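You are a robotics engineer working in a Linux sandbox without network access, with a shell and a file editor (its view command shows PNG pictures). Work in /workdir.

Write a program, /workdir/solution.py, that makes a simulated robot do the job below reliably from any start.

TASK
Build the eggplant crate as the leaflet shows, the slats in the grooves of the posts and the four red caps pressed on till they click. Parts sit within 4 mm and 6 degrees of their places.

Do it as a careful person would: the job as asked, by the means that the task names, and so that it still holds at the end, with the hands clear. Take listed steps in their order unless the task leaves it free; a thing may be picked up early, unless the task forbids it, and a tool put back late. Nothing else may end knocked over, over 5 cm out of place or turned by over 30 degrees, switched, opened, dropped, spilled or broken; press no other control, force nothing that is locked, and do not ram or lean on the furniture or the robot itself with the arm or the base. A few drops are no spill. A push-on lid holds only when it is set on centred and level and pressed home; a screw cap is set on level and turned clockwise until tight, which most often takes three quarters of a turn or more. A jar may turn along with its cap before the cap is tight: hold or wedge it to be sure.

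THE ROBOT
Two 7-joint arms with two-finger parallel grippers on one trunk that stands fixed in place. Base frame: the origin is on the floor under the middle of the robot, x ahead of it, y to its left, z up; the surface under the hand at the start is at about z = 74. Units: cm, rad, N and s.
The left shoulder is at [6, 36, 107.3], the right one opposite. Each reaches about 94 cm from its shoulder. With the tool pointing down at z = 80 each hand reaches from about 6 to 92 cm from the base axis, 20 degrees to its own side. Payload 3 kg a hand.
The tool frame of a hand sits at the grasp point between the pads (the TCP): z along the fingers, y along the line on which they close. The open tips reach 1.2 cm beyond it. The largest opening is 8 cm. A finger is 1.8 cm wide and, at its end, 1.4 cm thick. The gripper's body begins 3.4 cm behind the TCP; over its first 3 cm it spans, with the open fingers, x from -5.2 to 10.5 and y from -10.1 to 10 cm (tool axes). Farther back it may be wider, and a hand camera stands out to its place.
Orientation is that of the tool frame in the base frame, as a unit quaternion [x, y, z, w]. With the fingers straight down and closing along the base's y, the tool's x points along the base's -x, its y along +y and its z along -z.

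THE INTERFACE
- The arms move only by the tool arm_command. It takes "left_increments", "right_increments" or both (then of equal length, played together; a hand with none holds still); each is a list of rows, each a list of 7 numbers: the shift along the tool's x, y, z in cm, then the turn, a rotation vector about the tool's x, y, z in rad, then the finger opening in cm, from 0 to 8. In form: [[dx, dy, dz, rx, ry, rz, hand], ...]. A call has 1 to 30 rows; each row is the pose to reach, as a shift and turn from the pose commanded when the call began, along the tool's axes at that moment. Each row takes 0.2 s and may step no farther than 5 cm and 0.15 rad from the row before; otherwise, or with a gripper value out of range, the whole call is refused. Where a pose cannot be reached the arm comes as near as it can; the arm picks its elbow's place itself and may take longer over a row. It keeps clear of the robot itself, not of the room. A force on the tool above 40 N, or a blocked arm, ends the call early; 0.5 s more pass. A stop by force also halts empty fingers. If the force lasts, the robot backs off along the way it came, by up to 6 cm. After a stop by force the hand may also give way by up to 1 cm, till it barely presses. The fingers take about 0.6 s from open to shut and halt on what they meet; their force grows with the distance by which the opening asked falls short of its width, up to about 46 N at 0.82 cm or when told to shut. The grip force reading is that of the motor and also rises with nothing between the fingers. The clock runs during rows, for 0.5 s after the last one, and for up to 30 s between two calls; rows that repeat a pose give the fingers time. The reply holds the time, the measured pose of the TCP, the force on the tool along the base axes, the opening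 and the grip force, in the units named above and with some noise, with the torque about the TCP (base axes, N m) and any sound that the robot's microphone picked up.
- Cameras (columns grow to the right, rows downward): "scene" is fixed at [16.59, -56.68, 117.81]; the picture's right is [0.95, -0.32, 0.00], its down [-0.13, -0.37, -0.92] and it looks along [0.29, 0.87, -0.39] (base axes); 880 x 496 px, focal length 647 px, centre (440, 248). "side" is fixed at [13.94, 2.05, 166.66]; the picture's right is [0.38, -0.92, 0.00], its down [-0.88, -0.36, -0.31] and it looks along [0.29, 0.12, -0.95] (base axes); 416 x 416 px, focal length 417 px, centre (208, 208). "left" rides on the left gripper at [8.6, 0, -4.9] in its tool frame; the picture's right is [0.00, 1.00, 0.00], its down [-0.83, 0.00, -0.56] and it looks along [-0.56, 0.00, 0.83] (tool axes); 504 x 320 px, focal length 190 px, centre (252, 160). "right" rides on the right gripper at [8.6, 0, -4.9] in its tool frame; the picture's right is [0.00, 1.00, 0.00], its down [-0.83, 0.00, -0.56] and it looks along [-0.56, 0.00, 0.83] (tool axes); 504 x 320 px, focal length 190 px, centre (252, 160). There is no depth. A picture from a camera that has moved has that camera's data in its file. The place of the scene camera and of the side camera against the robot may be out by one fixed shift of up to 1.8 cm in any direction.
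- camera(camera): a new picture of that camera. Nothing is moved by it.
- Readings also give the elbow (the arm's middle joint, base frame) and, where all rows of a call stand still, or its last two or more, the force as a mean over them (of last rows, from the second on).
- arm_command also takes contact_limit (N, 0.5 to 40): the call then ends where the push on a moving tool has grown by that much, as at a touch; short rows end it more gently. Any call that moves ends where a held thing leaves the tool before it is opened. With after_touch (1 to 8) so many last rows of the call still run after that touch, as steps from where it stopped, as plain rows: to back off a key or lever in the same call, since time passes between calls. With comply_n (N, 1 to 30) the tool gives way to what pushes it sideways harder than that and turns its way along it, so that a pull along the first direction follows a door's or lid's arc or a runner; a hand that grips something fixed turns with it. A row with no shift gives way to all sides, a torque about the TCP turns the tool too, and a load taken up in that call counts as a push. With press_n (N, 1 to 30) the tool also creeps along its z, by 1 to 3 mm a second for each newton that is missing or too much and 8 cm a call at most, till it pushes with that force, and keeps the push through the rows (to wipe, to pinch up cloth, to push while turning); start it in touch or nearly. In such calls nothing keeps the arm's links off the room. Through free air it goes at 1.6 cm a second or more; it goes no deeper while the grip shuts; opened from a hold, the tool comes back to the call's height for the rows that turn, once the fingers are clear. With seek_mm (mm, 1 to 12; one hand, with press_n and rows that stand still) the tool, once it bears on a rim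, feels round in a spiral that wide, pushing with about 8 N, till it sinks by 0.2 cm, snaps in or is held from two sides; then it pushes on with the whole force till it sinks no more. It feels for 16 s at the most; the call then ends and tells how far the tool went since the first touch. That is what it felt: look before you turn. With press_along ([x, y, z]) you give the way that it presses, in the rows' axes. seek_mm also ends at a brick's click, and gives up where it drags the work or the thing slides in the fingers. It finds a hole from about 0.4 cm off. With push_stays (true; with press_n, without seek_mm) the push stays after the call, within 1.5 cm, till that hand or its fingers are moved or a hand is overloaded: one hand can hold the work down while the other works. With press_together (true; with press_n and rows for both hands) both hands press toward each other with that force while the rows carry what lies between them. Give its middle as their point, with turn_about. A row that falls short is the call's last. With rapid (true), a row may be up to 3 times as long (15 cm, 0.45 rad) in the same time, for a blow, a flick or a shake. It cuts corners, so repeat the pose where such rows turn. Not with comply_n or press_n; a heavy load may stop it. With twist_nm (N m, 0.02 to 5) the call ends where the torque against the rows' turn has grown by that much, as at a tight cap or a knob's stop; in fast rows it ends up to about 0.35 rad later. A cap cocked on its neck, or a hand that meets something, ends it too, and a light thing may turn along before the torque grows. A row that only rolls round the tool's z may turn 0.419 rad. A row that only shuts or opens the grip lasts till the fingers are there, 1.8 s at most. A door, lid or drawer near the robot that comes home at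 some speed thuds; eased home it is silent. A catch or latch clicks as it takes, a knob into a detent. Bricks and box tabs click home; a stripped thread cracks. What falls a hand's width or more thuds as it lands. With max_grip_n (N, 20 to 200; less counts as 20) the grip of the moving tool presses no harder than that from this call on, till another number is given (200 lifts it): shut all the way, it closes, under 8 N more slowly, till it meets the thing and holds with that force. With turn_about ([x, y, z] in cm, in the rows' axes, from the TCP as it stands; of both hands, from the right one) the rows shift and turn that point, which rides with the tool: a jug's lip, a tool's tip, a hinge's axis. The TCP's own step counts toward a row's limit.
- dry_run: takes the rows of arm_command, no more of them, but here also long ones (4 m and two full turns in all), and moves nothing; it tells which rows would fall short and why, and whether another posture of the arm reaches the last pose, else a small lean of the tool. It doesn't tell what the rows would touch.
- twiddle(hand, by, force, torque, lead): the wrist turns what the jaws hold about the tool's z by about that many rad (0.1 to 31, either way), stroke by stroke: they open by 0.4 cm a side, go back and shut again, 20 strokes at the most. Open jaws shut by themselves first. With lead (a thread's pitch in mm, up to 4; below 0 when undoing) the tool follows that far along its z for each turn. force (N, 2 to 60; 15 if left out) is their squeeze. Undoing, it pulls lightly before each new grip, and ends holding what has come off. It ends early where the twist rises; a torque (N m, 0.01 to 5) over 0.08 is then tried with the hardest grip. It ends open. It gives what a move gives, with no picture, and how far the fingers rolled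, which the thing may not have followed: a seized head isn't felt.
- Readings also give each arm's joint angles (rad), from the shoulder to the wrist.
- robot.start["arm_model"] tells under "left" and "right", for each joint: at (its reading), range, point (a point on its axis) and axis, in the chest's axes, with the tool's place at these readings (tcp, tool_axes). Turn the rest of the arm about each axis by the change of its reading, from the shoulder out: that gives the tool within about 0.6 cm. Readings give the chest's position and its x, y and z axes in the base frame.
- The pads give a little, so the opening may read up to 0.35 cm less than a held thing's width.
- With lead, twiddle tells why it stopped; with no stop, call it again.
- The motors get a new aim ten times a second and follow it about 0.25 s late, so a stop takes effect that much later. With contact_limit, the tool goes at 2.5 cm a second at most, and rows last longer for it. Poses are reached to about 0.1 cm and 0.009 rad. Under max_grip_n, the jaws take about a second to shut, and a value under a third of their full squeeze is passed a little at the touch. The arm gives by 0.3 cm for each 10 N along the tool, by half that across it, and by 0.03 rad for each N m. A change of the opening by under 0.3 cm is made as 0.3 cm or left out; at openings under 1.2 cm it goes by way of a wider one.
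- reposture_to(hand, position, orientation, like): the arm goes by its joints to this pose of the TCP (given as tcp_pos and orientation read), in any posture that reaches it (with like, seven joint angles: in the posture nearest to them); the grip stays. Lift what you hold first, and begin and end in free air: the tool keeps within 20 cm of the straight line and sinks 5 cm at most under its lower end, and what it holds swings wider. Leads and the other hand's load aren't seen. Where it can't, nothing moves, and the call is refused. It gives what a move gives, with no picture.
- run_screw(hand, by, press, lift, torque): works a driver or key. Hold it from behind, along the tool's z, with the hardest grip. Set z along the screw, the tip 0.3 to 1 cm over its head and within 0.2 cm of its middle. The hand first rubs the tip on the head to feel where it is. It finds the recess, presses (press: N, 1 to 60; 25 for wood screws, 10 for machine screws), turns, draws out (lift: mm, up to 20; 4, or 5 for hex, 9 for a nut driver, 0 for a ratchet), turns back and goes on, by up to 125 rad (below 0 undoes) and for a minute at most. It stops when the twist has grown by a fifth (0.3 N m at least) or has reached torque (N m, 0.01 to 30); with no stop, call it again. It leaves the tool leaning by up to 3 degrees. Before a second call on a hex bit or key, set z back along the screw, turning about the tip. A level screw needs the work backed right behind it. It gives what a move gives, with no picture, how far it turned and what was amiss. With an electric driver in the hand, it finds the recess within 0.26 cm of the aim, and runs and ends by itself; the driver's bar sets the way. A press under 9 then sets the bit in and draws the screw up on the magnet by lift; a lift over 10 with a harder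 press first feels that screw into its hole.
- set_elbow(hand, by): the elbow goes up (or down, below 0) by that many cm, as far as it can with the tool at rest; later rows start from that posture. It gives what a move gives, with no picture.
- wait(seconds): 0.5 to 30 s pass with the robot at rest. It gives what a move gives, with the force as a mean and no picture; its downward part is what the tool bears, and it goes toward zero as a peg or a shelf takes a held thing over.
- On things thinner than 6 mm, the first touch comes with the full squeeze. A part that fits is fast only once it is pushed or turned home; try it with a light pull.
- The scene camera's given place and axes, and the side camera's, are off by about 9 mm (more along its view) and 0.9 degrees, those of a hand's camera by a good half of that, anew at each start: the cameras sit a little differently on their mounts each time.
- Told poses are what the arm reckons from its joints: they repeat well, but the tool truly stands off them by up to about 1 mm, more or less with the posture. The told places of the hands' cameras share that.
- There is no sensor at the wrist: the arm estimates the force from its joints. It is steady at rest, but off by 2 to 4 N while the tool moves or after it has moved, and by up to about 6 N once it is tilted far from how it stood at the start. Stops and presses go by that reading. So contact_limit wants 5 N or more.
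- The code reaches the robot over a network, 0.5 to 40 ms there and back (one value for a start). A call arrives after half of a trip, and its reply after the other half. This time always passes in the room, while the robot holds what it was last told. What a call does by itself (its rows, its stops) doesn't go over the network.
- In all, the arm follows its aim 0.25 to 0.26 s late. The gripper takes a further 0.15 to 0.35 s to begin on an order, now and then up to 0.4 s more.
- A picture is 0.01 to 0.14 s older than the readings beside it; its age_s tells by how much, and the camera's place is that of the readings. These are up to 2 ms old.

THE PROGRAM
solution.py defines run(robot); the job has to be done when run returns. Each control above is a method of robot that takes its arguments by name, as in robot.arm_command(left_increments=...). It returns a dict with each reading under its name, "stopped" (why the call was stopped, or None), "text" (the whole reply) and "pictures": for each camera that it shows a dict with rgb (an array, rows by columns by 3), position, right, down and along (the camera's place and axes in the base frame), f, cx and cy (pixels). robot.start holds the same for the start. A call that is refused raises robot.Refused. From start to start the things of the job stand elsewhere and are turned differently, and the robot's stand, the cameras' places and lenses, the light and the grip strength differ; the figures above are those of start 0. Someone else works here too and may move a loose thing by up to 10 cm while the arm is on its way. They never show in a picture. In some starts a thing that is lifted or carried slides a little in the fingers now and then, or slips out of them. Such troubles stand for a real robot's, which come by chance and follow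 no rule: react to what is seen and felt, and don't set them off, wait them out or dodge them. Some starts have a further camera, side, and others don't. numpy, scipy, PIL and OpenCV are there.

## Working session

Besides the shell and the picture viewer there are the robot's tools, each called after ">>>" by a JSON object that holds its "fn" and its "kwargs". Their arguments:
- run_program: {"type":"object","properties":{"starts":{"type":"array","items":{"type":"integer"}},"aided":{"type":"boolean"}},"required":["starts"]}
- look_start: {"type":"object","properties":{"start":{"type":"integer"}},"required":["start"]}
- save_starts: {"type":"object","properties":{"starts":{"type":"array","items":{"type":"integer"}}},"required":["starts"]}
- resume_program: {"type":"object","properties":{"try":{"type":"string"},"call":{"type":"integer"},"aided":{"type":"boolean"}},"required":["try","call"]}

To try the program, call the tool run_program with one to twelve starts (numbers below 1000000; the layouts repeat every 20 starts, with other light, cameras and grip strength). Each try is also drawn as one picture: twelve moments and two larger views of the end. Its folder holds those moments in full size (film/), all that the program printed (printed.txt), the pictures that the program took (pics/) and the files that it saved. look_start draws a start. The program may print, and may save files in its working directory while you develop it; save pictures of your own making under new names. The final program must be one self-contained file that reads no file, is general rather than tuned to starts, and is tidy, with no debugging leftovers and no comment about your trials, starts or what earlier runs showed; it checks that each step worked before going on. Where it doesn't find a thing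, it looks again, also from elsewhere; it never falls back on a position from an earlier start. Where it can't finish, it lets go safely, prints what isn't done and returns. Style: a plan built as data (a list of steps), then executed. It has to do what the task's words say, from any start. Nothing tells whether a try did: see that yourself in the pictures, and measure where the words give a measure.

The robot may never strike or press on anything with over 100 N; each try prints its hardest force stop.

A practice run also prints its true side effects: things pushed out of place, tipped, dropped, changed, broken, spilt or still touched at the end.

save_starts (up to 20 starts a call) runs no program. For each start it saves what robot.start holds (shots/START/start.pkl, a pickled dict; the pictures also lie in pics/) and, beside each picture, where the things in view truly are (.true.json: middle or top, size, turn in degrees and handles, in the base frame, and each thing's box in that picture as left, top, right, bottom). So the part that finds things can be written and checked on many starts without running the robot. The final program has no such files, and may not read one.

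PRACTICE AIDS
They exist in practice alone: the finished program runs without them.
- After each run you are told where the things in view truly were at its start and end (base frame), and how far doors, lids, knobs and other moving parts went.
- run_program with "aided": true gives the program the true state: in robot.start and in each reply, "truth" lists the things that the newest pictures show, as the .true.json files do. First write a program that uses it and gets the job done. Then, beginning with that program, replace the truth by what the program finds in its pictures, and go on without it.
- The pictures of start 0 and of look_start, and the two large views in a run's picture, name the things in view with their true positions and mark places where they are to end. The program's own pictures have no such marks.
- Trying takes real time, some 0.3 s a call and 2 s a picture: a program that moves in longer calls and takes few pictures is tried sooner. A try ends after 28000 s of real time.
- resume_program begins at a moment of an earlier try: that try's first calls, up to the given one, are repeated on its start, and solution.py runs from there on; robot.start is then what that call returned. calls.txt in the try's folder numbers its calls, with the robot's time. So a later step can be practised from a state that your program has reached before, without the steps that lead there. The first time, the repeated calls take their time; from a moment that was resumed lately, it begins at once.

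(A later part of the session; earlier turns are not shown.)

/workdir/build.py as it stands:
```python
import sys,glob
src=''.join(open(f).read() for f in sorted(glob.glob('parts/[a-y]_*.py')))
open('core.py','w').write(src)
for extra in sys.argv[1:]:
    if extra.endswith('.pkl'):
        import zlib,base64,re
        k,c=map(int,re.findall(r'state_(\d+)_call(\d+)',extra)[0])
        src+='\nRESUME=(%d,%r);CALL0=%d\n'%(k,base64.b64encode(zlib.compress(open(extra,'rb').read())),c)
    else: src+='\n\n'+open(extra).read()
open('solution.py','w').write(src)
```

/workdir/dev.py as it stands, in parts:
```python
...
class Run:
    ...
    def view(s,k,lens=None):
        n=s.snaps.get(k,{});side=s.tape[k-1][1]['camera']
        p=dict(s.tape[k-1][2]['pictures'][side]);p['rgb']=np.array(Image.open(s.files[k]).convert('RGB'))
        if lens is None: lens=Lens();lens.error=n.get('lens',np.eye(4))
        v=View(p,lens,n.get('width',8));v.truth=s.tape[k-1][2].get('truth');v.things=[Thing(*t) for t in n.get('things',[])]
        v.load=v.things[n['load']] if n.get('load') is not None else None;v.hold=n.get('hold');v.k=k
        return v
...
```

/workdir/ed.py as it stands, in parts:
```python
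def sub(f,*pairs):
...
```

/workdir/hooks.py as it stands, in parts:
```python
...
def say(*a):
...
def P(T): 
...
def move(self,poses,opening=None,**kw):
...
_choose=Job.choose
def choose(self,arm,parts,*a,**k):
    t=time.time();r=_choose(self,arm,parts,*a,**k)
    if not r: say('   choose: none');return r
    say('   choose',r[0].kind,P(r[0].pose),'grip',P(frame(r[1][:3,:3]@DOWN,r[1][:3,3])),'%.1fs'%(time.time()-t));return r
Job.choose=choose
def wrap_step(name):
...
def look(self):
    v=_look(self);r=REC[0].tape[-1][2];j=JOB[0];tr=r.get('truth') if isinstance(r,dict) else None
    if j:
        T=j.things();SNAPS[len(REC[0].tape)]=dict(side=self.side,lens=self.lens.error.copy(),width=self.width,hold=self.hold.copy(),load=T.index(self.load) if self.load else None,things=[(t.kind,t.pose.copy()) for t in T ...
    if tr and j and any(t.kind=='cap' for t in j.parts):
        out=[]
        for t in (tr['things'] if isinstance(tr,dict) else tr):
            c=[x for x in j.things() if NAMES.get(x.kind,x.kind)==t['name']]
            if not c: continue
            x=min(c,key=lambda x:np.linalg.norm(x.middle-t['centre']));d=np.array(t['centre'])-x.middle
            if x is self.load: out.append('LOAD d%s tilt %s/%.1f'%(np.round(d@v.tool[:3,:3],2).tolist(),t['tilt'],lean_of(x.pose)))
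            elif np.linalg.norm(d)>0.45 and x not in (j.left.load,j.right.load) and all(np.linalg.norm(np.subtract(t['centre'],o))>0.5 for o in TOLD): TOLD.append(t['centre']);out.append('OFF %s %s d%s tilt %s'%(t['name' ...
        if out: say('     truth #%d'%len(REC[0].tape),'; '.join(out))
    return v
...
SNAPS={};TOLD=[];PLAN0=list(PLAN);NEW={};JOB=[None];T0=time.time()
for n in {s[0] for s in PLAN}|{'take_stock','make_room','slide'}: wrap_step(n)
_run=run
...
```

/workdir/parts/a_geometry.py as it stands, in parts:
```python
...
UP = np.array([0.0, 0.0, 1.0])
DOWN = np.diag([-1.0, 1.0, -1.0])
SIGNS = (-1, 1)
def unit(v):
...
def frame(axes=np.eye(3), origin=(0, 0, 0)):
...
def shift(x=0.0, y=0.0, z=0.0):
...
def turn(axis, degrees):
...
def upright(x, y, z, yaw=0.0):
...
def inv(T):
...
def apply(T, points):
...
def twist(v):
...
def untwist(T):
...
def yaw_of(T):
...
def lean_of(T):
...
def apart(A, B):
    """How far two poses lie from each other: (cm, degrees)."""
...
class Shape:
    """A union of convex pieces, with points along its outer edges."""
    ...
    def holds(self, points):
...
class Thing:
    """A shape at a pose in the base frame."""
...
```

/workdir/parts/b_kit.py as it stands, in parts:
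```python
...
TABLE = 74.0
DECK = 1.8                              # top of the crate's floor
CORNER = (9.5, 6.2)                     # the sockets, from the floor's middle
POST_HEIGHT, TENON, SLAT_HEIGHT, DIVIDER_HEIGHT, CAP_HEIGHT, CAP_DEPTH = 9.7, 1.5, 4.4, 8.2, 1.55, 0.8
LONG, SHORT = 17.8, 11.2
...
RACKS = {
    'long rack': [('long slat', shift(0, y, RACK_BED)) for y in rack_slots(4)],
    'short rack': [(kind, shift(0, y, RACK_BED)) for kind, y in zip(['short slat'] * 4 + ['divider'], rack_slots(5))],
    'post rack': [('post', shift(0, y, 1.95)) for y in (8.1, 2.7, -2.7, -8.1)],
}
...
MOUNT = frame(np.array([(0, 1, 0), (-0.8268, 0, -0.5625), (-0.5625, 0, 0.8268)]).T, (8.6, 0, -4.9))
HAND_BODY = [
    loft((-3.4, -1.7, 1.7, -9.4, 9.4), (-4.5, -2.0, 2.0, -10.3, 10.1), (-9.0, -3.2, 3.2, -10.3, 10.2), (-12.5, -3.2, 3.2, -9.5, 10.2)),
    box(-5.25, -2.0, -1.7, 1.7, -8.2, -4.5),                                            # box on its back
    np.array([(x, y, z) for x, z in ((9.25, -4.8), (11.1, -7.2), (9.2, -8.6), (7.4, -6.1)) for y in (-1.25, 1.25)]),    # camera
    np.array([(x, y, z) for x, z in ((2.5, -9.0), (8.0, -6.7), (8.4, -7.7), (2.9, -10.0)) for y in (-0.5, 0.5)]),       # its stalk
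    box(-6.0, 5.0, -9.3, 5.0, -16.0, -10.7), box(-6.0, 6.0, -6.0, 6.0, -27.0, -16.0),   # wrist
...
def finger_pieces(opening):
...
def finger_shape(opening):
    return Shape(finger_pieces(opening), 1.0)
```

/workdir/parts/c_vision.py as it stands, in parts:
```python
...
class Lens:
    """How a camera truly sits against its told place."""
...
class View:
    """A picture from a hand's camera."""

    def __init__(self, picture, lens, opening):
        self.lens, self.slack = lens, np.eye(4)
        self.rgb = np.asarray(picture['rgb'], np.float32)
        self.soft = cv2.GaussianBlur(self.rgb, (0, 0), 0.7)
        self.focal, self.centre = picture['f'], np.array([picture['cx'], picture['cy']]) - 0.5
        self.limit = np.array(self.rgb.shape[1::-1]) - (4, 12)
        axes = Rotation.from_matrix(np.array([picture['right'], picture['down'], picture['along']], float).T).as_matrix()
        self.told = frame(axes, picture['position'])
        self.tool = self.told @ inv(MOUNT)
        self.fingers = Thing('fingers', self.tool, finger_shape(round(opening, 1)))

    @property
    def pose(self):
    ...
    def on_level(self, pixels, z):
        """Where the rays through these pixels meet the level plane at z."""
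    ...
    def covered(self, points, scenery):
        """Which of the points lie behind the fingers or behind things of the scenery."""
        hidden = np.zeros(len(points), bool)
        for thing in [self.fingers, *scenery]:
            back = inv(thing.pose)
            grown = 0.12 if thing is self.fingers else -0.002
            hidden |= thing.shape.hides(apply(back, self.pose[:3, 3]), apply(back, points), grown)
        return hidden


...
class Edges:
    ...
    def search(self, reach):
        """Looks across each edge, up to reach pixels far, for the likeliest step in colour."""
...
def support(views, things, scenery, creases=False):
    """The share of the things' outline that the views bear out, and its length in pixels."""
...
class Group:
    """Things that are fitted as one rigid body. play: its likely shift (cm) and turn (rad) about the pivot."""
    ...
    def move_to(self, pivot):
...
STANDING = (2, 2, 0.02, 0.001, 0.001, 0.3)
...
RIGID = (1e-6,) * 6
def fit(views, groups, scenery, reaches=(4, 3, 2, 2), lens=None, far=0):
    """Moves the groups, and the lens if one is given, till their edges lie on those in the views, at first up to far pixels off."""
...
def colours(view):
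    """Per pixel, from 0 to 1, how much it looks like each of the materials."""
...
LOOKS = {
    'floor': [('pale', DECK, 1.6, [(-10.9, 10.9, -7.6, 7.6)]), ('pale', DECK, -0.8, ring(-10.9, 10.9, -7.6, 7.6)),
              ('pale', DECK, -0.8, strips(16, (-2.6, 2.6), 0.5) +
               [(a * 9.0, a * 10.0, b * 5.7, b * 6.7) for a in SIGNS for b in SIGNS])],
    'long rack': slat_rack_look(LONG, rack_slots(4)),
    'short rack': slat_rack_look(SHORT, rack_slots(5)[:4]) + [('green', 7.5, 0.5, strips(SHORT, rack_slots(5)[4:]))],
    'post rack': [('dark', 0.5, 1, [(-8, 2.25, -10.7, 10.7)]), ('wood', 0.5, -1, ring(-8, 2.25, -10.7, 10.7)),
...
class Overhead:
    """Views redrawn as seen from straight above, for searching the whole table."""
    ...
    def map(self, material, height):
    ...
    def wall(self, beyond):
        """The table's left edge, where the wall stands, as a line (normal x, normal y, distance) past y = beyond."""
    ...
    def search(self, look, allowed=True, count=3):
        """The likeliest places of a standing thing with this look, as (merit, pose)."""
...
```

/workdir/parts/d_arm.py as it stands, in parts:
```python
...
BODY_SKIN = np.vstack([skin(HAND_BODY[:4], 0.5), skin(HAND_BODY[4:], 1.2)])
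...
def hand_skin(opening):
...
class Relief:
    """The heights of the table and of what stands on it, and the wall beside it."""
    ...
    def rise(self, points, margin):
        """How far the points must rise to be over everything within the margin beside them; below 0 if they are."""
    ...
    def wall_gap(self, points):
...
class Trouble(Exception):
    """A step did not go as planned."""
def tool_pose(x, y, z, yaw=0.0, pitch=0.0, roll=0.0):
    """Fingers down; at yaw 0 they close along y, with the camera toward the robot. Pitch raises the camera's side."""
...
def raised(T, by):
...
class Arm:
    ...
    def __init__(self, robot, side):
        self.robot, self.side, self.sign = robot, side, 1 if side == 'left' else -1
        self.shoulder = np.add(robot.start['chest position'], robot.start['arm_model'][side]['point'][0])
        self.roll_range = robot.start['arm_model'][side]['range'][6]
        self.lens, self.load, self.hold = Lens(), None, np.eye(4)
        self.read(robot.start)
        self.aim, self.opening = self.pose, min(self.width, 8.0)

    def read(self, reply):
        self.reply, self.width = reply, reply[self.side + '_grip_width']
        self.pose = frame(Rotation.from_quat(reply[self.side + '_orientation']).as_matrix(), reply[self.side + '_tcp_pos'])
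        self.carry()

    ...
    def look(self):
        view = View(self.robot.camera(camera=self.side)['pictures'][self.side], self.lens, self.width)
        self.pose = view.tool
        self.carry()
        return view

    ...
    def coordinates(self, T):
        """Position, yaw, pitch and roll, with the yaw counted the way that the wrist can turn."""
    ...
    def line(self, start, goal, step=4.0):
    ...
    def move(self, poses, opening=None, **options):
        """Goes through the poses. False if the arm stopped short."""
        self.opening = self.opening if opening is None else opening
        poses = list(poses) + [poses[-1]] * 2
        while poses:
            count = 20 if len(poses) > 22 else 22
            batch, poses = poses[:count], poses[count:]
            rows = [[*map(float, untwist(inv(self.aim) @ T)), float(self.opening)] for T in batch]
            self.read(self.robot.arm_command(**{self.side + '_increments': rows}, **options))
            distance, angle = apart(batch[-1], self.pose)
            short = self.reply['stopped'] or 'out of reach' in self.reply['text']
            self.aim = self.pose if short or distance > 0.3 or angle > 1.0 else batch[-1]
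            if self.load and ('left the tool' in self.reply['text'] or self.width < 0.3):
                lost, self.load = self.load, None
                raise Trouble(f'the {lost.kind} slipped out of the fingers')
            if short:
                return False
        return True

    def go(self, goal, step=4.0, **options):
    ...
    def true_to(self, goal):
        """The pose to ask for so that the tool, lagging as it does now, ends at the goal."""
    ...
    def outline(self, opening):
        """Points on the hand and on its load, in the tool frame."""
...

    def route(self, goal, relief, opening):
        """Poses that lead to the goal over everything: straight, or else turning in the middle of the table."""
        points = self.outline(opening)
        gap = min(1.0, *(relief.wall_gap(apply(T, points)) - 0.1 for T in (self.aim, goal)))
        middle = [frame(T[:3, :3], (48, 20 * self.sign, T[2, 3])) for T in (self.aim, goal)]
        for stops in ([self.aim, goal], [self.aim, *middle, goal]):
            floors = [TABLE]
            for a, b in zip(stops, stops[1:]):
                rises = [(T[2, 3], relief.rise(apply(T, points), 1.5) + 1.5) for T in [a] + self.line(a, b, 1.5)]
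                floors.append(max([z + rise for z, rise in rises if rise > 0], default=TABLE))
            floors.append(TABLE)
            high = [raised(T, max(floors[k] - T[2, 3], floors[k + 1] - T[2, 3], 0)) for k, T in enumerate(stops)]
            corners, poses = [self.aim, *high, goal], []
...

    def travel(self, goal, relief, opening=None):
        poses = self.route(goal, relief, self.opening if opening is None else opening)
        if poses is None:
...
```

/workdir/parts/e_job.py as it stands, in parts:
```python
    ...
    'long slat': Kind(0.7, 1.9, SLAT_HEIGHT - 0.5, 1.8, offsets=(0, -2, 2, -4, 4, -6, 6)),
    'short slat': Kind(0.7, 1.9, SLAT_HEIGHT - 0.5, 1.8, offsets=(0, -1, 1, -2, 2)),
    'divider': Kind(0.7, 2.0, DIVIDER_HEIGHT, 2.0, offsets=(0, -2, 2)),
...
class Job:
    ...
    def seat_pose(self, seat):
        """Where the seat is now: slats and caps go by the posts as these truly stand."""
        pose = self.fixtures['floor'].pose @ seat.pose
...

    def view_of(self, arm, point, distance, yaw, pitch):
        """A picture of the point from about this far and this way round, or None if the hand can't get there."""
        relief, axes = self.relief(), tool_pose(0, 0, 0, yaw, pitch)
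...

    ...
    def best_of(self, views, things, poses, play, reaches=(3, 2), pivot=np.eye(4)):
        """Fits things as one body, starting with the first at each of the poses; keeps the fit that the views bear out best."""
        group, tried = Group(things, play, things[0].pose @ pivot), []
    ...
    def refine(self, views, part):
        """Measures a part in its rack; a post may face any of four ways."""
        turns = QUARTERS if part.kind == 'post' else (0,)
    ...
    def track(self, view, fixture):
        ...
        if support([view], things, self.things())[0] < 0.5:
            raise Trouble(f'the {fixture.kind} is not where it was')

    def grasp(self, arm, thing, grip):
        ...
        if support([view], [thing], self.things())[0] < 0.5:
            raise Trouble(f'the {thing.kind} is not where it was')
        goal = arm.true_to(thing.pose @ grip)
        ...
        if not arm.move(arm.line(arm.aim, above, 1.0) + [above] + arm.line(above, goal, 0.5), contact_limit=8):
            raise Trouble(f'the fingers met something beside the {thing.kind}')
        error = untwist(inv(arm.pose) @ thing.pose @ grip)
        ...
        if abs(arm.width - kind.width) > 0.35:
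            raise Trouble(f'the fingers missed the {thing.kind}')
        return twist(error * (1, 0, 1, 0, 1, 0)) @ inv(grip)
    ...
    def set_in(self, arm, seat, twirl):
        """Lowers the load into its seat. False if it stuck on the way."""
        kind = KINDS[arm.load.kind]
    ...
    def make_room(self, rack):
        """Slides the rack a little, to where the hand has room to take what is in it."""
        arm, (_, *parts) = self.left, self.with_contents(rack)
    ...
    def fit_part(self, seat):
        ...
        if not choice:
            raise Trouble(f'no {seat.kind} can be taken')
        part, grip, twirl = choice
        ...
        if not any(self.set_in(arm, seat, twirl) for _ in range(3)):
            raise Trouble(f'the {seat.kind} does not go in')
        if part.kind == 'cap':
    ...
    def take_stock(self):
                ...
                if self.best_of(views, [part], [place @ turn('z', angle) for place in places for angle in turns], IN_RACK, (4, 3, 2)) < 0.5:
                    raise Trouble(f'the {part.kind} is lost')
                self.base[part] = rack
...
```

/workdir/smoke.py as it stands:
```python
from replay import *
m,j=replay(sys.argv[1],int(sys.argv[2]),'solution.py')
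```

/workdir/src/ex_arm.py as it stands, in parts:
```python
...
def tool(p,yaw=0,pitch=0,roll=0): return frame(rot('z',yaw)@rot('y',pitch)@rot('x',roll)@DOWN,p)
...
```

View /workdir/v/a.png

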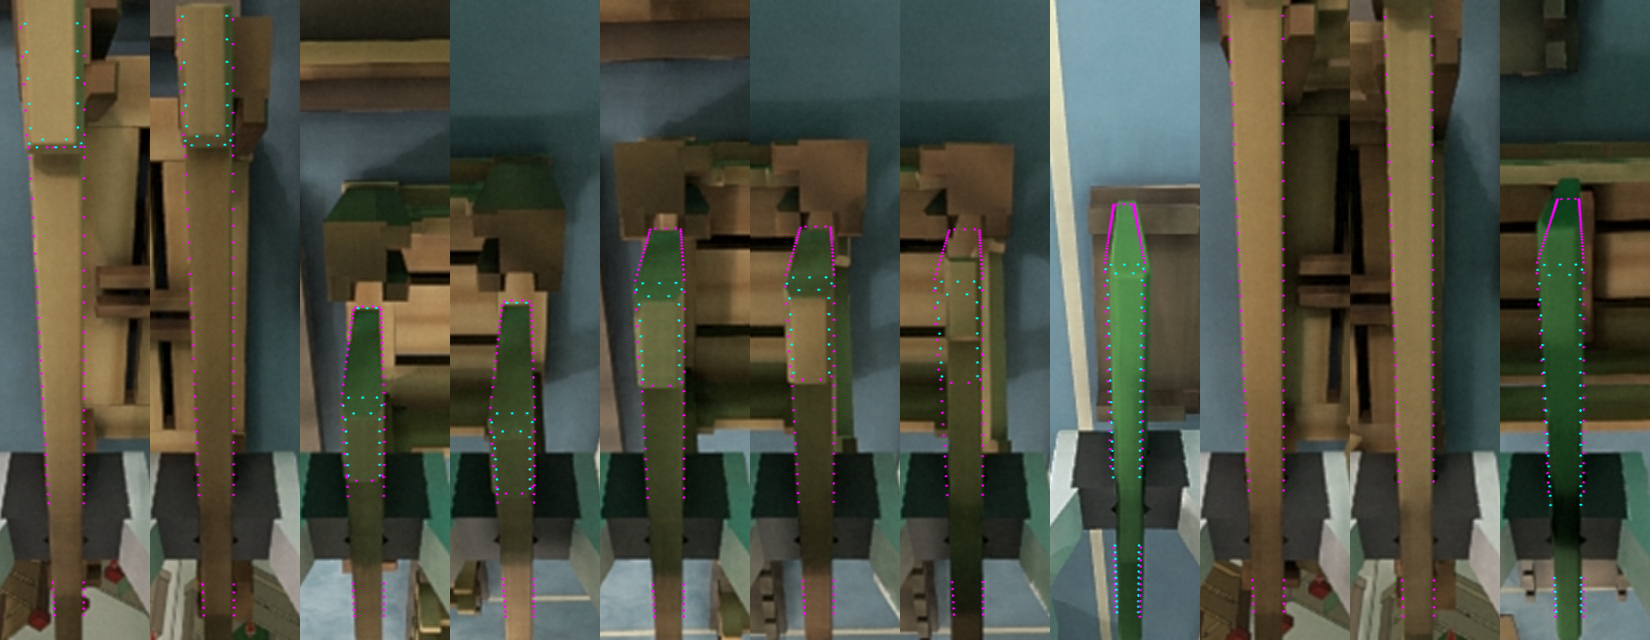

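```bash
cd /workdir && python - <<'E'
from ed import sub
sub('parts/b_kit.py',
("CAP_DEPTH = 9.7, 1.5, 4.4, 8.2, 1.55, 0.8","CAP_DEPTH = 9.7, 1.5, 4.4, 8.2, 1.55, 0.8"),
("""    return Shape(finger_pieces(opening), 1.0)""","""    return Shape(finger_pieces(opening), 1.0)


@lru_cache(maxsize=None)
def hand_shape(opening):
    return Shape(HAND_BODY + finger_pieces(opening), 3.0)"""))
sub('parts/c_vision.py',
("def __init__(self, picture, lens, opening):","def __init__(self, picture, lens, opening, other_hand=None):"),
("""        self.fingers = Thing('fingers', self.tool, finger_shape(round(opening, 1)))
""","""        self.fingers = Thing('fingers', self.tool, finger_shape(round(opening, 1)))
        self.hands = [self.fingers, other_hand] if other_hand else [self.fingers]
"""),
("lie behind the fingers or","lie behind the hands or"),
("for thing in [self.fingers, *scenery]:","for thing in [*self.hands, *scenery]:"),
("0.12 if thing is self.fingers else","0.12 if thing in self.hands else"))
sub('parts/d_arm.py',
("self.lens, self.load, self.hold = Lens(), None, np.eye(4)","self.lens, self.load, self.hold, self.other = Lens(), None, np.eye(4), None"),
("""        view = View(self.robot.camera(camera=self.side)['pictures'][self.side], self.lens, self.width)
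""","""        other_hand = Thing('hand', self.other.pose, hand_shape(round(self.other.width, 1)))
        view = View(self.robot.camera(camera=self.side)['pictures'][self.side], self.lens, self.width, other_hand)
"""),
("""        self.pose = frame(Rotation""","""        self.elbow = np.array(reply[self.side + '_elbow'])
        self.pose = frame(Rotation"""),
("""    def route(self, goal, relief, opening):
        \"\"\"Poses that lead to the goal over everything: straight, or else turning in the middle of the table.\"\"\"
""","""    def gap_to_other(self, poses, opening):
        \"\"\"How near this hand comes to the other hand, or to its forearm, at these poses.\"\"\"
        other, points = self.other, self.outline(opening)[::7]
        points = np.vstack([apply(T, points) for T in poses])
        hand = cKDTree(apply(other.pose, other.outline(other.width)[::3])).query(points, distance_upper_bound=6)[0]
        forearm = cKDTree(np.linspace(apply(other.pose, (0, 0, -self.WRIST_DROP)), other.elbow, 20)).query(points)[0]
        return min(hand.min(), forearm.min() - 9)

    def route(self, goal, relief, opening, cruise=TABLE):
        \"\"\"Poses that lead to the goal over everything: straight, or else turning in the middle of the table.\"\"\"
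"""),
("floors.append(max([z + rise for z, rise in rises if rise > 0], default=TABLE))","floors.append(max([cruise] + [z + rise for z, rise in rises if rise > 0]))"),
("""    def travel(self, goal, relief, opening=None):
        poses = self.route(goal, relief, self.opening if opening is None else opening)""","""    def travel(self, goal, relief, opening=None, cruise=TABLE):
        poses = self.route(goal, relief, self.opening if opening is None else opening, cruise)"""),
("""        self.opening = self.opening if opening is None else opening
""","""        self.opening, self.heard = self.opening if opening is None else opening, ''
"""),
("""            distance, angle = apart(batch[-1], self.pose)
""","""            self.heard += ' '.join(line for line in self.reply['text'].splitlines() if line.startswith('heard'))
            distance, angle = apart(batch[-1], self.pose)
"""),
("self.aim, self.opening = self.pose, min(self.width, 8.0)","self.aim, self.opening, self.heard = self.pose, min(self.width, 8.0), ''"))
E
cat > parts/e_plan.py <<'E'


# ------------------------------------------------------------------ grips

class Grip:
    """A way to take a thing. tool: the tool's pose in its frame; nudge: how the shutting fingers turn it first."""

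    def __init__(self, tool, nudge, width, opening, cost):
        self.tool, self.approach, self.width, self.opening, self.cost = tool, nudge @ tool, width, opening, cost


def grips_from_above(width, opening, top, bite, along=(0,), across=(0,), yaws=(0, 180), pitches=range(-30, 31, 5), nudges=()):
    """Grips whose tips go as far as bite under the top. A nudge is (axis, degrees, extra opening)."""
    grips = []
    for x, y, yaw, pitch, (axis, angle, extra) in itertools.product(along, across, yaws, pitches, [('x', 0, 0), *nudges]):
        tips = 1.2 * np.cos(np.radians(pitch)) + 0.9 * abs(np.sin(np.radians(pitch)))
        cost = 0.25 * np.hypot(x, y) + 0.04 * abs(pitch - 5) + 4 * extra
        grips.append(Grip(tool_pose(x, y, top - bite + tips, yaw, pitch), turn(axis, angle), width, opening + extra, cost))
    return sorted(grips, key=lambda grip: grip.cost)


QUARTERS = (0, 90, 180, 270)
LEANS = [('x', 5, 0.3), ('x', -5, 0.3)]
SKEWS = [('z', 15, 0.5), ('z', -15, 0.5), ('z', 30, 1.0), ('z', -30, 1.0)]

GRIPS = {
    'post': grips_from_above(2.4, 4.0, POST_HEIGHT, 2.6, yaws=QUARTERS),
    'long slat': grips_from_above(0.7, 1.9, SLAT_HEIGHT - 0.5, 1.8, (0, -2, 2, -4, 4, -6, 6), nudges=LEANS),
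    'short slat': grips_from_above(0.7, 1.9, SLAT_HEIGHT - 0.5, 1.8, (0, -1, 1, -2, 2, -2.5, 2.5, -3, 3), nudges=LEANS),
    'divider': grips_from_above(0.7, 2.4, DIVIDER_HEIGHT, 2.0, (0, -2, 2)),
    'cap': grips_from_above(3.1, 4.6, CAP_HEIGHT, 1.3, yaws=QUARTERS, nudges=SKEWS),
    'long rack': grips_from_above(1.0, 3.0, 2.07, 1.0, (-8.1, 8.1), (0, -3.4, 3.4), (90, 270), range(-20, 21, 10)),
    'short rack': grips_from_above(1.0, 3.0, 2.07, 1.0, (-4.8, 4.8), (-1.7, 1.7, -5.1, 5.1), (90, 270), range(-20, 21, 10)),
}

# The turns about the upright that leave a part looking the same.
ALIKE = {'post': (0,), 'long slat': (0, 180), 'short slat': (0, 180), 'divider': (0, 180), 'cap': QUARTERS}


def tightness(relief, points):
    """0 with room all round the points, more as it gets tight, infinite without room."""
    gap = relief.wall_gap(points)
    for cost, margin in ((0, 0.875), (1, 0.5), (3, 0.25)):
        if gap > margin and relief.rise(points, margin) < -0.2:
            return cost
    return np.inf


def strain(arm, pose, *heights):
    """What speaks against the arm's going to the pose and to these heights over it."""
    ease = min(arm.ease(raised(pose, height)) for height in (0, *heights))
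    return 3 * (1 - ease) if ease > 0.1 else np.inf


# ------------------------------------------------------------------ the plan

class Seat:
    """The place of a part on the crate's floor. entry: how far over it the part first meets the crate."""

    def __init__(self, name, kind, pose, entry, posts=(), may_fall=0.0):
        self.name, self.kind, self.pose, self.entry, self.posts, self.may_fall = name, kind, pose, entry, posts, may_fall

    def release(self, relief, tool, opening):
        """What speaks against letting go with the tool at this pose, and how much higher it must stay for want of room."""
        best = (np.inf, 0.0)
        for height in np.arange(0, self.may_fall + 0.01, 0.4):
            if 2 * height < best[0]:
                best = min(best, (tightness(relief, apply(raised(tool, height), hand_skin(opening))) + 2 * height, height))
        return best


def post_seat(a, b):
    yaw = {(-1, -1): 0, (1, -1): 90, (1, 1): 180, (-1, 1): -90}[a, b]
    return Seat(('post', a, b), 'post', upright(a * CORNER[0], b * CORNER[1], DECK, yaw), TENON)


def slat_seat(length, side, ring):
    long, z = length == 'long', ring * SLAT_HEIGHT
    pose = upright(0, side * CORNER[1], DECK + z) if long else upright(side * CORNER[0], 0, DECK + z, 90)
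    posts = [('post', end, side) if long else ('post', side, end) for end in SIGNS]
    return Seat((length + ' slat', side, ring), length + ' slat', pose, POST_HEIGHT - z, posts, 4.0 if ring == 0 else 0.0)


def cap_seat(a, b):
    return Seat(('cap', a, b), 'cap', shift(a * CORNER[0], b * CORNER[1], DECK + POST_HEIGHT - CAP_DEPTH), CAP_DEPTH, [('post', a, b)])


CORNERS = list(itertools.product(SIGNS, SIGNS))

PLAN = [
    ('survey',),
    *(('fit_part', post_seat(*corner)) for corner in CORNERS),
    *(('fit_part', slat_seat(length, side, ring)) for ring in (0, 1) for length in ('long', 'short') for side in SIGNS),
    ('fit_part', Seat(('divider',), 'divider', upright(0, 0, DECK, 90), POST_HEIGHT)),
    ('restore_racks',),
    *(('fit_part', cap_seat(*corner)) for corner in CORNERS),
    ('clear_hands',),
]
E
git init -q . 2>/dev/null; mv parts/e_job.py old_job.py; cat > parts/f_job.py <<'E'


# ------------------------------------------------------------------ the job

IN_RACK = (0.2, 0.2, 0.02, 0.02, 0.01, 0.05)
IN_SOCKET = (0.06, 0.06, 0.01, 0.005, 0.005, 0.04)
IN_HAND = (0.5, 0.05, 0.5, 0.005, 0.1, 0.01)
LYING = (1.0, 1.0, 0.3, 0.15, 0.15, 0.5)
FREE = (0.3, 0.3, 0.3, 0.05, 0.05, 0.05)

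PARKED = tool_pose(36, -44, 106, 50, -20)
HIGH_UP = [tool_pose(44, 18, 110, 0, 20), tool_pose(60, 18, 110, 0, 15)]


class Job:
    def __init__(self, robot):
        self.left, self.right = Arm(robot, 'left'), Arm(robot, 'right')
        self.left.other, self.right.other = self.right, self.left
        self.fixtures = {}          # floor, racks and leaflet by kind
        self.parts = []
        self.base = {}              # part -> the floor or rack that it stands in
        self.seated = {}            # seat's name -> part
        self.homes = {}             # rack -> where it stood before the hand slid it
        self.wall = np.array([0, 1.0, 52.0])

    # ---- what is where

    def things(self, without=()):
        return [thing for thing in [*self.fixtures.values(), *self.parts] if thing not in without]

    def relief(self, *without):
        return Relief(self.things((*without, self.left.load, self.right.load)), self.wall)

    def with_contents(self, thing):
        return [thing] + [part for part in self.parts if self.base.get(part) is thing]

    def seat_pose(self, seat):
        """Where the seat is now: slats and caps go by the posts as these truly stand."""
        pose = self.fixtures['floor'].pose @ seat.pose
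        posts = [self.seated[name].pose for name in seat.posts if name in self.seated]
        if len(posts) == 1 and seat.kind == 'cap':
            return posts[0] @ shift(z=POST_HEIGHT - CAP_DEPTH)
        if len(posts) == 2:
            a, b = (apply(inv(pose) @ post, (0, 0, POST_HEIGHT)) for post in posts)
            return pose @ upright(*(a + b)[:2] / 2, 0, np.degrees(np.arctan((b - a)[1] / (b - a)[0])))
        return pose

    def view_of(self, arm, point, distance, yaw, pitch):
        """A picture of the point from about this far and this way round, or None if the hand can't get there."""
        relief, axes = self.relief(), tool_pose(0, 0, 0, yaw, pitch)
        goal = shift(*(point - apply(axes @ MOUNT, (0, 0, distance)))) @ axes
        hand, inward = arm.outline(8), unit(np.array([50, 20 * arm.sign]) - goal[:2, 3])
        for way in range(0, 15, 2):
            pose = shift(*way * inward) @ goal
            pose = raised(pose, max(relief.rise(apply(pose, hand), 2.5) + 2.5, 0))
            if arm.ease(pose) > 0.2 and relief.wall_gap(apply(pose, hand)) > 2.5 and arm.route(pose, relief, 8):
                arm.travel(pose, relief, 8)
                return arm.look()
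        return None

    def views_of(self, arm, point, distance, angles):
        return [view for view in [self.view_of(arm, point, distance, yaw, pitch) for yaw, pitch in angles] if view]

    def watch(self):
        """Brings the right hand's camera to where it sees the left hand's load from the side."""
        arm, relief, load = self.right, self.relief(), self.left.load
        options = []
        for yaw, distance in itertools.product(range(0, 111, 10), (22, 25, 28, 31, 35)):
            axes = tool_pose(0, 0, 0, yaw, -35)
            pose = shift(*(load.middle - 1.5 * UP - apply(axes @ MOUNT, (0, 0, distance)))) @ axes
            options.append((distance / (abs(axes[:3, 0] @ self.left.pose[:3, 1]) + 0.3) + 0.05 * abs(yaw - 70), pose))
        for _, pose in sorted(options, key=lambda option: option[0]):
            if arm.ease(pose) > 0.2 and relief.rise(apply(pose, arm.outline(8)), 1.5) < -2 and arm.gap_to_other([pose], 8) > 3:
                poses = arm.route(pose, relief, 8, 100)
                if poses and arm.gap_to_other(poses, 8) > 2.5:
                    arm.move(poses, 8)
                    return

    def withdraw(self):
        if apart(self.right.pose, PARKED)[0] > 2:
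            self.right.travel(PARKED, self.relief(), 8, 100)

    def survey(self):
        self.right.go(PARKED)
        views = []
        for pose in HIGH_UP:
            self.left.go(pose, opening=8)
            views.append(self.left.look())
        self.find_fixtures(views)
        floor = self.fixtures['floor']
        views += self.views_of(self.left, floor.pose[:3, 3], 22, ((0, 0), (70, 25), (-90, 0), (-180, 25), (-135, 0), (-45, 30)))
        for kind in RACKS:
            views += self.views_of(self.left, self.fixtures[kind].pose[:3, 3], 24, [(-20, 15)])
        fit(views, [Group([floor], STANDING)], self.things(), (6, 5, 4, 3, 2, 2), self.left.lens, 20)
        for kind in RACKS:
            rack = self.fixtures[kind]
            self.best_of(views, self.with_contents(rack), [rack.pose], STANDING, (4, 4, 3, 2), 12)
        fit(views, [Group([self.fixtures['leaflet']], (2, 2, 0.05, 0.001, 0.02, 0.1))], self.things(), (8, 6, 4, 3))
        for part in self.parts:
            self.refine(views, part)
        self.wall = Overhead(views).wall(self.fixtures['long rack'].pose[1, 3] + 5)
        self.find_caps(views)
        self.calibrate_right()

    def calibrate_right(self):
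        rack = self.fixtures['short rack']
        self.left.travel(tool_pose(42, 34, 104), self.relief())
        views = self.views_of(self.right, rack.pose[:3, 3], 24, ((0, 0), (130, 20), (70, -20)))
        groups = [Group(self.with_contents(self.fixtures[kind]), RIGID) for kind in ('short rack', 'floor')]
        fit(views, groups, self.things(), (6, 5, 4, 3, 2, 2), self.right.lens, 14)
        self.withdraw()

    def find_fixtures(self, views):
        overhead = Overhead(views)
        free = np.ones(overhead.grid.shape[:2], bool)
        for kind, look in LOOKS.items():
            allowed = free
            if kind == 'leaflet':
                way = overhead.grid - self.fixtures['floor'].pose[:2, 3]
                allowed = (way[..., 0] > 5) & (way[..., 0] < 35) & (abs(way[..., 1]) < 25)
            _, pose = overhead.search(look, allowed, 1)[0]
            self.fixtures[kind] = Thing(kind, pose)
            free = free & (np.linalg.norm(overhead.grid - pose[:2, 3], axis=2) > 10)
            for held, place in RACKS.get(kind, []):
                self.parts.append(Thing(held, pose @ place))
                self.base[self.parts[-1]] = self.fixtures[kind]
        self.wall = overhead.wall(self.fixtures['long rack'].pose[1, 3] + 5)

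    def best_of(self, views, things, poses, play, reaches=(3, 2), far=0, pivot=np.eye(4)):
        """Fits things as one body, starting with the first at each of the poses; keeps the fit that the views bear out best."""
        group, tried = Group(things, play, things[0].pose @ pivot), []
        for pose in poses:
            group.move_to(pose @ pivot)
            group.origin = group.pivot
            fit(views, [group], self.things(), reaches, far=far)
            tried.append((support(views, things, self.things(), creases=True)[0], group.pivot))
        share, pose = max(tried, key=lambda result: result[0])
        group.move_to(pose)
        return share

    def refine(self, views, part):
        """Measures a part in its rack; a post may face any of four ways."""
        turns = QUARTERS if part.kind == 'post' else (0,)
        return self.best_of(views, [part], [part.pose @ turn('z', angle) for angle in turns], IN_RACK)

    def find_caps(self, views):
        leaflet = self.fixtures['leaflet']
        for view in views:
            count, _, stats, centres = cv2.connectedComponentsWithStats((colours(view)['red'] > 0.5).astype(np.uint8))
            for area, centre in zip(stats[1:, cv2.CC_STAT_AREA], centres[1:]):
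                spot = view.on_level(centre, TABLE + 1.2)
                size = area * (apply(inv(view.pose), spot)[2] / view.focal) ** 2
                caps = [part for part in self.parts if part.kind == 'cap']
                if not 4 < size < 30 or view.covered(spot[None], [leaflet])[0] or any(np.linalg.norm(cap.middle - spot) < 2.6 for cap in caps):
                    continue
                cap = Thing('cap', np.eye(4))
                if self.best_of(views, [cap], [upright(*spot[:2], TABLE + 0.1, yaw) for yaw in (0, 30, 60)], LYING, (8, 6, 4, 3, 2)) > 0.5:
                    if lean_of(cap.pose) < 4:
                        under = self.relief().rise(np.array([[*cap.pose[:2, 3], 0]]), 0)
                        self.best_of(views, [cap], [upright(*cap.pose[:2, 3], under, yaw_of(cap.pose))], STANDING)
                    self.parts.append(cap)

    def track(self, views, fixture):
        things = self.with_contents(fixture)
        fit(views, [Group(things, STANDING)], self.things(), (4, 3, 2), far=8)
        if support(views, things, self.things())[0] < 0.5:
            raise Trouble(f'the {fixture.kind} is not where it was')

    # ---- taking and setting parts

    def choose(self, parts, seat):
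        """The best way to take one of the parts and bring it to the seat: (cost, part, grip, turn of the part on the seat)."""
        arm, best = self.left, (np.inf, None, None, None)
        for part in parts:
            relief = self.relief(part)
            for grip in GRIPS[part.kind]:
                if grip.cost >= best[0]:
                    break
                take = part.pose @ grip.approach
                cost = grip.cost + tightness(relief, apply(take, hand_skin(grip.opening)))
                if cost >= best[0] or part.shape.holds(apply(raised(grip.tool, -0.4), BODY_SKIN)).any():
                    continue
                cost += strain(arm, take, 7, 14)
                for angle in ALIKE[part.kind]:
                    put = self.seat_pose(seat) @ turn('z', angle) @ grip.tool
                    total = cost + strain(arm, put, seat.entry + 2) + abs(arm.coordinates(put)[3] - arm.coordinates(take)[3]) / 180
                    if total < best[0]:
                        total += seat.release(relief, put, grip.width + 1.2)[0]
                    if total < best[0]:
                        best = total, part, grip, turn('z', angle)
        return best

    def grasp(self, thing, grip):
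        """Looks at the thing from just over it and shuts the fingers on it. Gives its pose in the tool frame."""
        arm = self.left
        self.withdraw()
        arm.travel(raised(thing.pose @ grip.approach, 5), self.relief(), grip.opening)
        views = [arm.look()]
        if thing.kind in RACKS:
            self.track(views, thing)
        elif thing in self.base:
            self.track(views, self.base[thing])
            self.refine(views, thing)
        else:
            fit(views, [Group([thing], (1, 1, 0.02, 0.005, 0.005, 0.2))], self.things(), (4, 4, 3, 2), far=12)
        if support(views, [thing], self.things())[0] < 0.5:
            raise Trouble(f'the {thing.kind} is not where it was')
        goal = arm.true_to(thing.pose @ grip.approach)
        above = raised(goal, 3)
        if not arm.move(arm.line(arm.aim, above, 1.0) + [above] + arm.line(above, goal, 0.5), contact_limit=8):
            raise Trouble(f'the fingers met something beside the {thing.kind}')
        error = untwist(inv(arm.pose) @ thing.pose @ grip.approach)
        arm.grip(0)
        if abs(arm.width - grip.width) > 0.35:
            raise Trouble(f'the fingers missed the {thing.kind}')
        return twist(error * (1, 0, 1, 0, 1, 0)) @ inv(grip.tool)

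    def take(self, part, grip):
        arm = self.left
        arm.hold = self.grasp(part, grip)
        arm.load = part
        self.base.pop(part, None)
        arm.go(raised(arm.aim, 2.5), 0.6)

    def let_go(self):
        arm = self.left
        arm.load = None
        arm.grip(round(arm.width, 1) + 1.2)
        arm.go(raised(arm.aim, 6), 1.5)

    def measure_load(self, own, side):
        """Measures how the load sits in the fingers, from the hand's own view and from the side."""
        arm = self.left
        part, pivot = arm.load, inv(arm.hold)
        if self.best_of([own, side], [part], [part.pose], IN_HAND, (3, 2), 0, pivot) < 0.8:
            slides = [own.tool @ turn('y', angle) @ arm.hold for angle in range(-24, 25, 8)]
            first = part.pose
            self.best_of([side], [part], slides, IN_HAND, (3, 3, 2), 12, pivot)
            self.best_of([own, side], [part], [first, part.pose], IN_HAND, (3, 2), 0, pivot)
        arm.hold = inv(own.tool) @ part.pose

    def set_in(self, seat, twirl):
        """Lowers the load into its seat. False if it stuck on the way."""
        arm, floor = self.left, self.fixtures['floor']

        def put():
            return self.seat_pose(seat) @ twirl @ inv(arm.hold)

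        arm.travel(raised(put(), seat.entry + 1.2), self.relief())
        if apart(self.right.pose, PARKED)[0] < 2:
            self.watch()
        own, side = arm.look(), self.right.look()
        self.track([own], floor)
        fit([side], [Group(self.with_contents(floor), RIGID)], self.things(), (3, 2), self.right.lens)
        fit([own, side], [Group([self.seated[name]], IN_SOCKET) for name in seat.posts], self.things(), (2, 2))
        self.measure_load(own, side)
        _, height = seat.release(self.relief(), put(), round(arm.width, 1) + 1.2)
        arm.go(arm.true_to(raised(put(), seat.entry + 0.3)), 0.5)
        goal = arm.true_to(raised(put(), height))
        over, within = raised(goal, seat.entry - height + 0.25), raised(goal, seat.entry - height - 0.6)
        arm.move(arm.line(arm.aim, over) + arm.line(over, within, 0.15) + arm.line(within, goal, 0.5), contact_limit=7)
        if arm.pose[2, 3] - goal[2, 3] < (0.55 if seat.kind == 'cap' else 0.4):
            return True
        arm.go(raised(over, 1), 0.5)
        return False

    def press_home(self):
        """Presses the held cap down till it clicks."""
        arm = self.left
        heard = arm.heard
        if not heard:
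            arm.move([arm.aim] * 10, press_n=30, press_along=list(map(float, -arm.aim[2, :3])))
            heard = arm.heard
        return bool(heard)

    # ---- making room

    def slide(self, thing, goal):
        """Slides a rack over the table, or the divider along its slot. False if the hand has no room for that."""
        arm, options = self.left, []
        here, there = self.relief(*[thing][thing.kind in RACKS:]), self.relief(*self.with_contents(thing))
        for grip in GRIPS[thing.kind]:
            costs = [tightness(relief, apply(pose, hand_skin(grip.opening))) + strain(arm, pose, 10)
                     for pose, relief in ((thing.pose @ grip.tool, here), (goal @ grip.tool, there))]
            options.append((grip.cost + sum(costs), grip))
        cost, grip = min(options, key=lambda option: option[0])
        if cost == np.inf:
            return False
        step = inv(thing.pose) @ goal
        hold = self.grasp(thing, grip)
        arm.go(arm.true_to(thing.pose @ step @ inv(hold)), 0.4, contact_limit=15)
        Group(self.with_contents(thing), RIGID).move_to(arm.pose @ hold)
        self.let_go()
        views = [arm.look()]
        self.track(views, self.base.get(thing, thing))
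        return True

    def shift_divider(self, parts, seat):
        """Slides the divider half out of its slot, for it stands in the hand's way to the short slats."""
        rack, options = self.fixtures['short rack'], []
        for divider in self.with_contents(rack):
            place = inv(rack.pose) @ divider.pose
            if divider.kind == 'divider' and abs(place[0, 3]) < 2:
                start, relief = divider.pose, self.relief(rack, divider)
                for x in (-4.6, 4.6):
                    divider.pose = rack.pose @ shift(x - place[0, 3]) @ place
                    if relief.rise(apply(divider.pose, divider.shape.points), 0.5) < 0:
                        options.append((self.choose(parts, seat)[0], divider, divider.pose))
                divider.pose = start
        return any(self.slide(divider, goal) for cost, divider, goal in sorted(options, key=lambda option: option[0]) if cost < np.inf)

    def shift_rack(self, rack):
        """Slides the rack a little, to where the hand has room to take what is in it."""
        arm, (_, *parts) = self.left, self.with_contents(rack)
        relief, foot, options = self.relief(rack, *parts), rack.shape.points + 0.2 * UP, []
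        for x, y, yaw in itertools.product(range(-6, 7, 2), range(-7, 8), (0, -10, 10, -20, 20)):
            way = [shift(k * x, k * y) @ rack.pose @ turn('z', k * yaw) for k in (0.5, 1)]
            if all(relief.rise(apply(T, foot), 0.5) < 0 < relief.wall_gap(apply(T, foot)) - 0.5 for T in way):
                options.append((np.hypot(x, y) + 0.12 * abs(yaw), way[-1]))
        options.sort(key=lambda option: option[0])

        def within_reach(part, goal):
            tools = (goal @ inv(rack.pose) @ part.pose @ grip.tool for grip in GRIPS[part.kind] if grip.cost < 0.6)
            return any(tightness(relief, apply(tool, hand_skin(1.9))) == 0 and arm.ease(tool) > 0.1 for tool in tools)

        for enough in (all, any):
            for _, goal in options[1:]:
                if enough(within_reach(part, goal) for part in parts) and self.slide(rack, goal):
                    self.homes.setdefault(rack, options[0][1])
                    return True
        return False

    # ---- the steps

    def fit_part(self, seat):
        arm, floor = self.left, self.fixtures['floor']
        parts = [part for part in self.parts if part.kind == seat.kind and part not in self.seated.values()]
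        cost, part, grip, twirl = self.choose(parts, seat)
        if cost > 7 and seat.kind == 'short slat' and self.shift_divider(parts, seat):
            cost, part, grip, twirl = self.choose(parts, seat)
        if cost > 7 and seat.kind.endswith('slat') and self.shift_rack(self.base[parts[0]]):
            cost, part, grip, twirl = self.choose(parts, seat)
        if part is None:
            raise Trouble(f'no {seat.kind} can be taken')
        self.take(part, grip)
        if not any(self.set_in(seat, twirl) for _ in range(3)):
            raise Trouble(f'the {seat.kind} does not go in')
        if part.kind == 'cap' and not self.press_home():
            raise Trouble('the cap did not click')
        self.let_go()
        part.pose = self.seat_pose(seat) @ twirl
        views = [arm.look(), self.right.look()]
        self.track(views, floor)
        self.best_of(views, [part], [part.pose], FREE, (3, 2))
        self.base[part], self.seated[seat.name] = floor, part
        self.best_of(views, [part], [self.seat_pose(seat) @ twirl], IN_SOCKET, (3, 2))

    def restore_racks(self):
        for rack, home in self.homes.items():
            distance, angle = apart(rack.pose, home)
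            if distance > 2.5 or angle > 15:
                self.slide(rack, home)

    def take_stock(self):
        arm = self.left
        arm.go(raised(arm.aim, max(100 - arm.aim[2, 3], 0)), 1.5)
        self.withdraw()
        views = []
        for pose in HIGH_UP:
            arm.travel(pose, self.relief(), 8)
            views.append(arm.look())
        for part in self.parts:
            if part not in self.base and part.kind != 'cap':
                rack = next(self.fixtures[name] for name, held in RACKS.items() if part.kind in dict(held))
                views += self.views_of(arm, part.middle * (1, 1, 0) + TABLE * UP, 26, ((0, 10), (-90, 10), (-170, 20), (70, 20)))
                places = [rack.pose @ place for _, place in RACKS[rack.kind]]
                places = [place for place in places if all(apart(place, other.pose)[0] > 1.5 for other in self.with_contents(rack)[1:])]
                turns = QUARTERS if part.kind == 'post' else (0,)
                if self.best_of(views, [part], [place @ turn('z', angle) for place in places for angle in turns], IN_RACK, (4, 3, 2)) < 0.6:
                    raise Trouble(f'the {part.kind} is lost')
                self.base[part] = rack

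    def clear_hands(self):
        self.withdraw()
        self.left.travel(tool_pose(42, 25, 106), self.relief(), 8)


def run(robot):
    job = Job(robot)
    for name, *arguments in PLAN:
        for attempt in range(3):
            try:
                getattr(job, name)(*arguments)
                break
            except Trouble:
                if attempt == 2 or job.left.load:
                    raise
                job.take_stock()
E
python - <<'E'
from ed import sub
s=open('hooks.py').read()
a=s.index("def choose(");b=s.index("Job.choose=choose")
s=s[:a]+'''def choose(self,parts,seat):
    t=time.time();r=_choose(self,parts,seat)
    if r[1] is None: say('   choose: none');return r
    g=r[2];say('   choose %.1f'%r[0],r[1].kind,P(r[1].pose),'grip',P(frame(g.tool[:3,:3]@DOWN,g.tool[:3,3])),'open',g.opening,'%.1fs'%(time.time()-t));return r
'''+s[b:]
s=s.replace("{'take_stock','make_room','slide'}","{'take_stock','shift_rack','shift_divider','slide'}")
s=s.replace("hold=self.hold.copy(),load=T.index(self.load) if self.load else None,","hold=j.left.hold.copy(),load=T.index(j.left.load) if j.left.load else None,other=(self.other.pose,self.other.width),")
s=s.replace("if x is self.load: out","if x is j.left.load and self is j.left: out")
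open('hooks.py','w').write(s)
sub('dev.py',("v=View(p,lens,n.get('width',8));","v=View(p,lens,n.get('width',8),Thing('hand',n['other'][0],hand_shape(round(n['other'][1],1))) if 'other' in n else None);"))
E
python build.py hooks.py && python smoke.py runs/012_start7 30; tail -8 log.txt | cut -c1-200
```

```text
FAILED End('diverged at 23: camera vs arm_command')
time 19
  File "sol", line 1278, in move
  File "sol", line 698, in move
  File "sol", line 1273, in call
  File "/workdir/replay.py", line 15, in call
    if n!=name: raise End('diverged at %d: %s vs %s'%(s.k,n,name))
                ^^^^^^^^^^^^^^^^^^^^^^^^^^^^^^^^^^^^^^^^^^^^^^^^^^
replay.End: diverged at 23: camera vs arm_command
```

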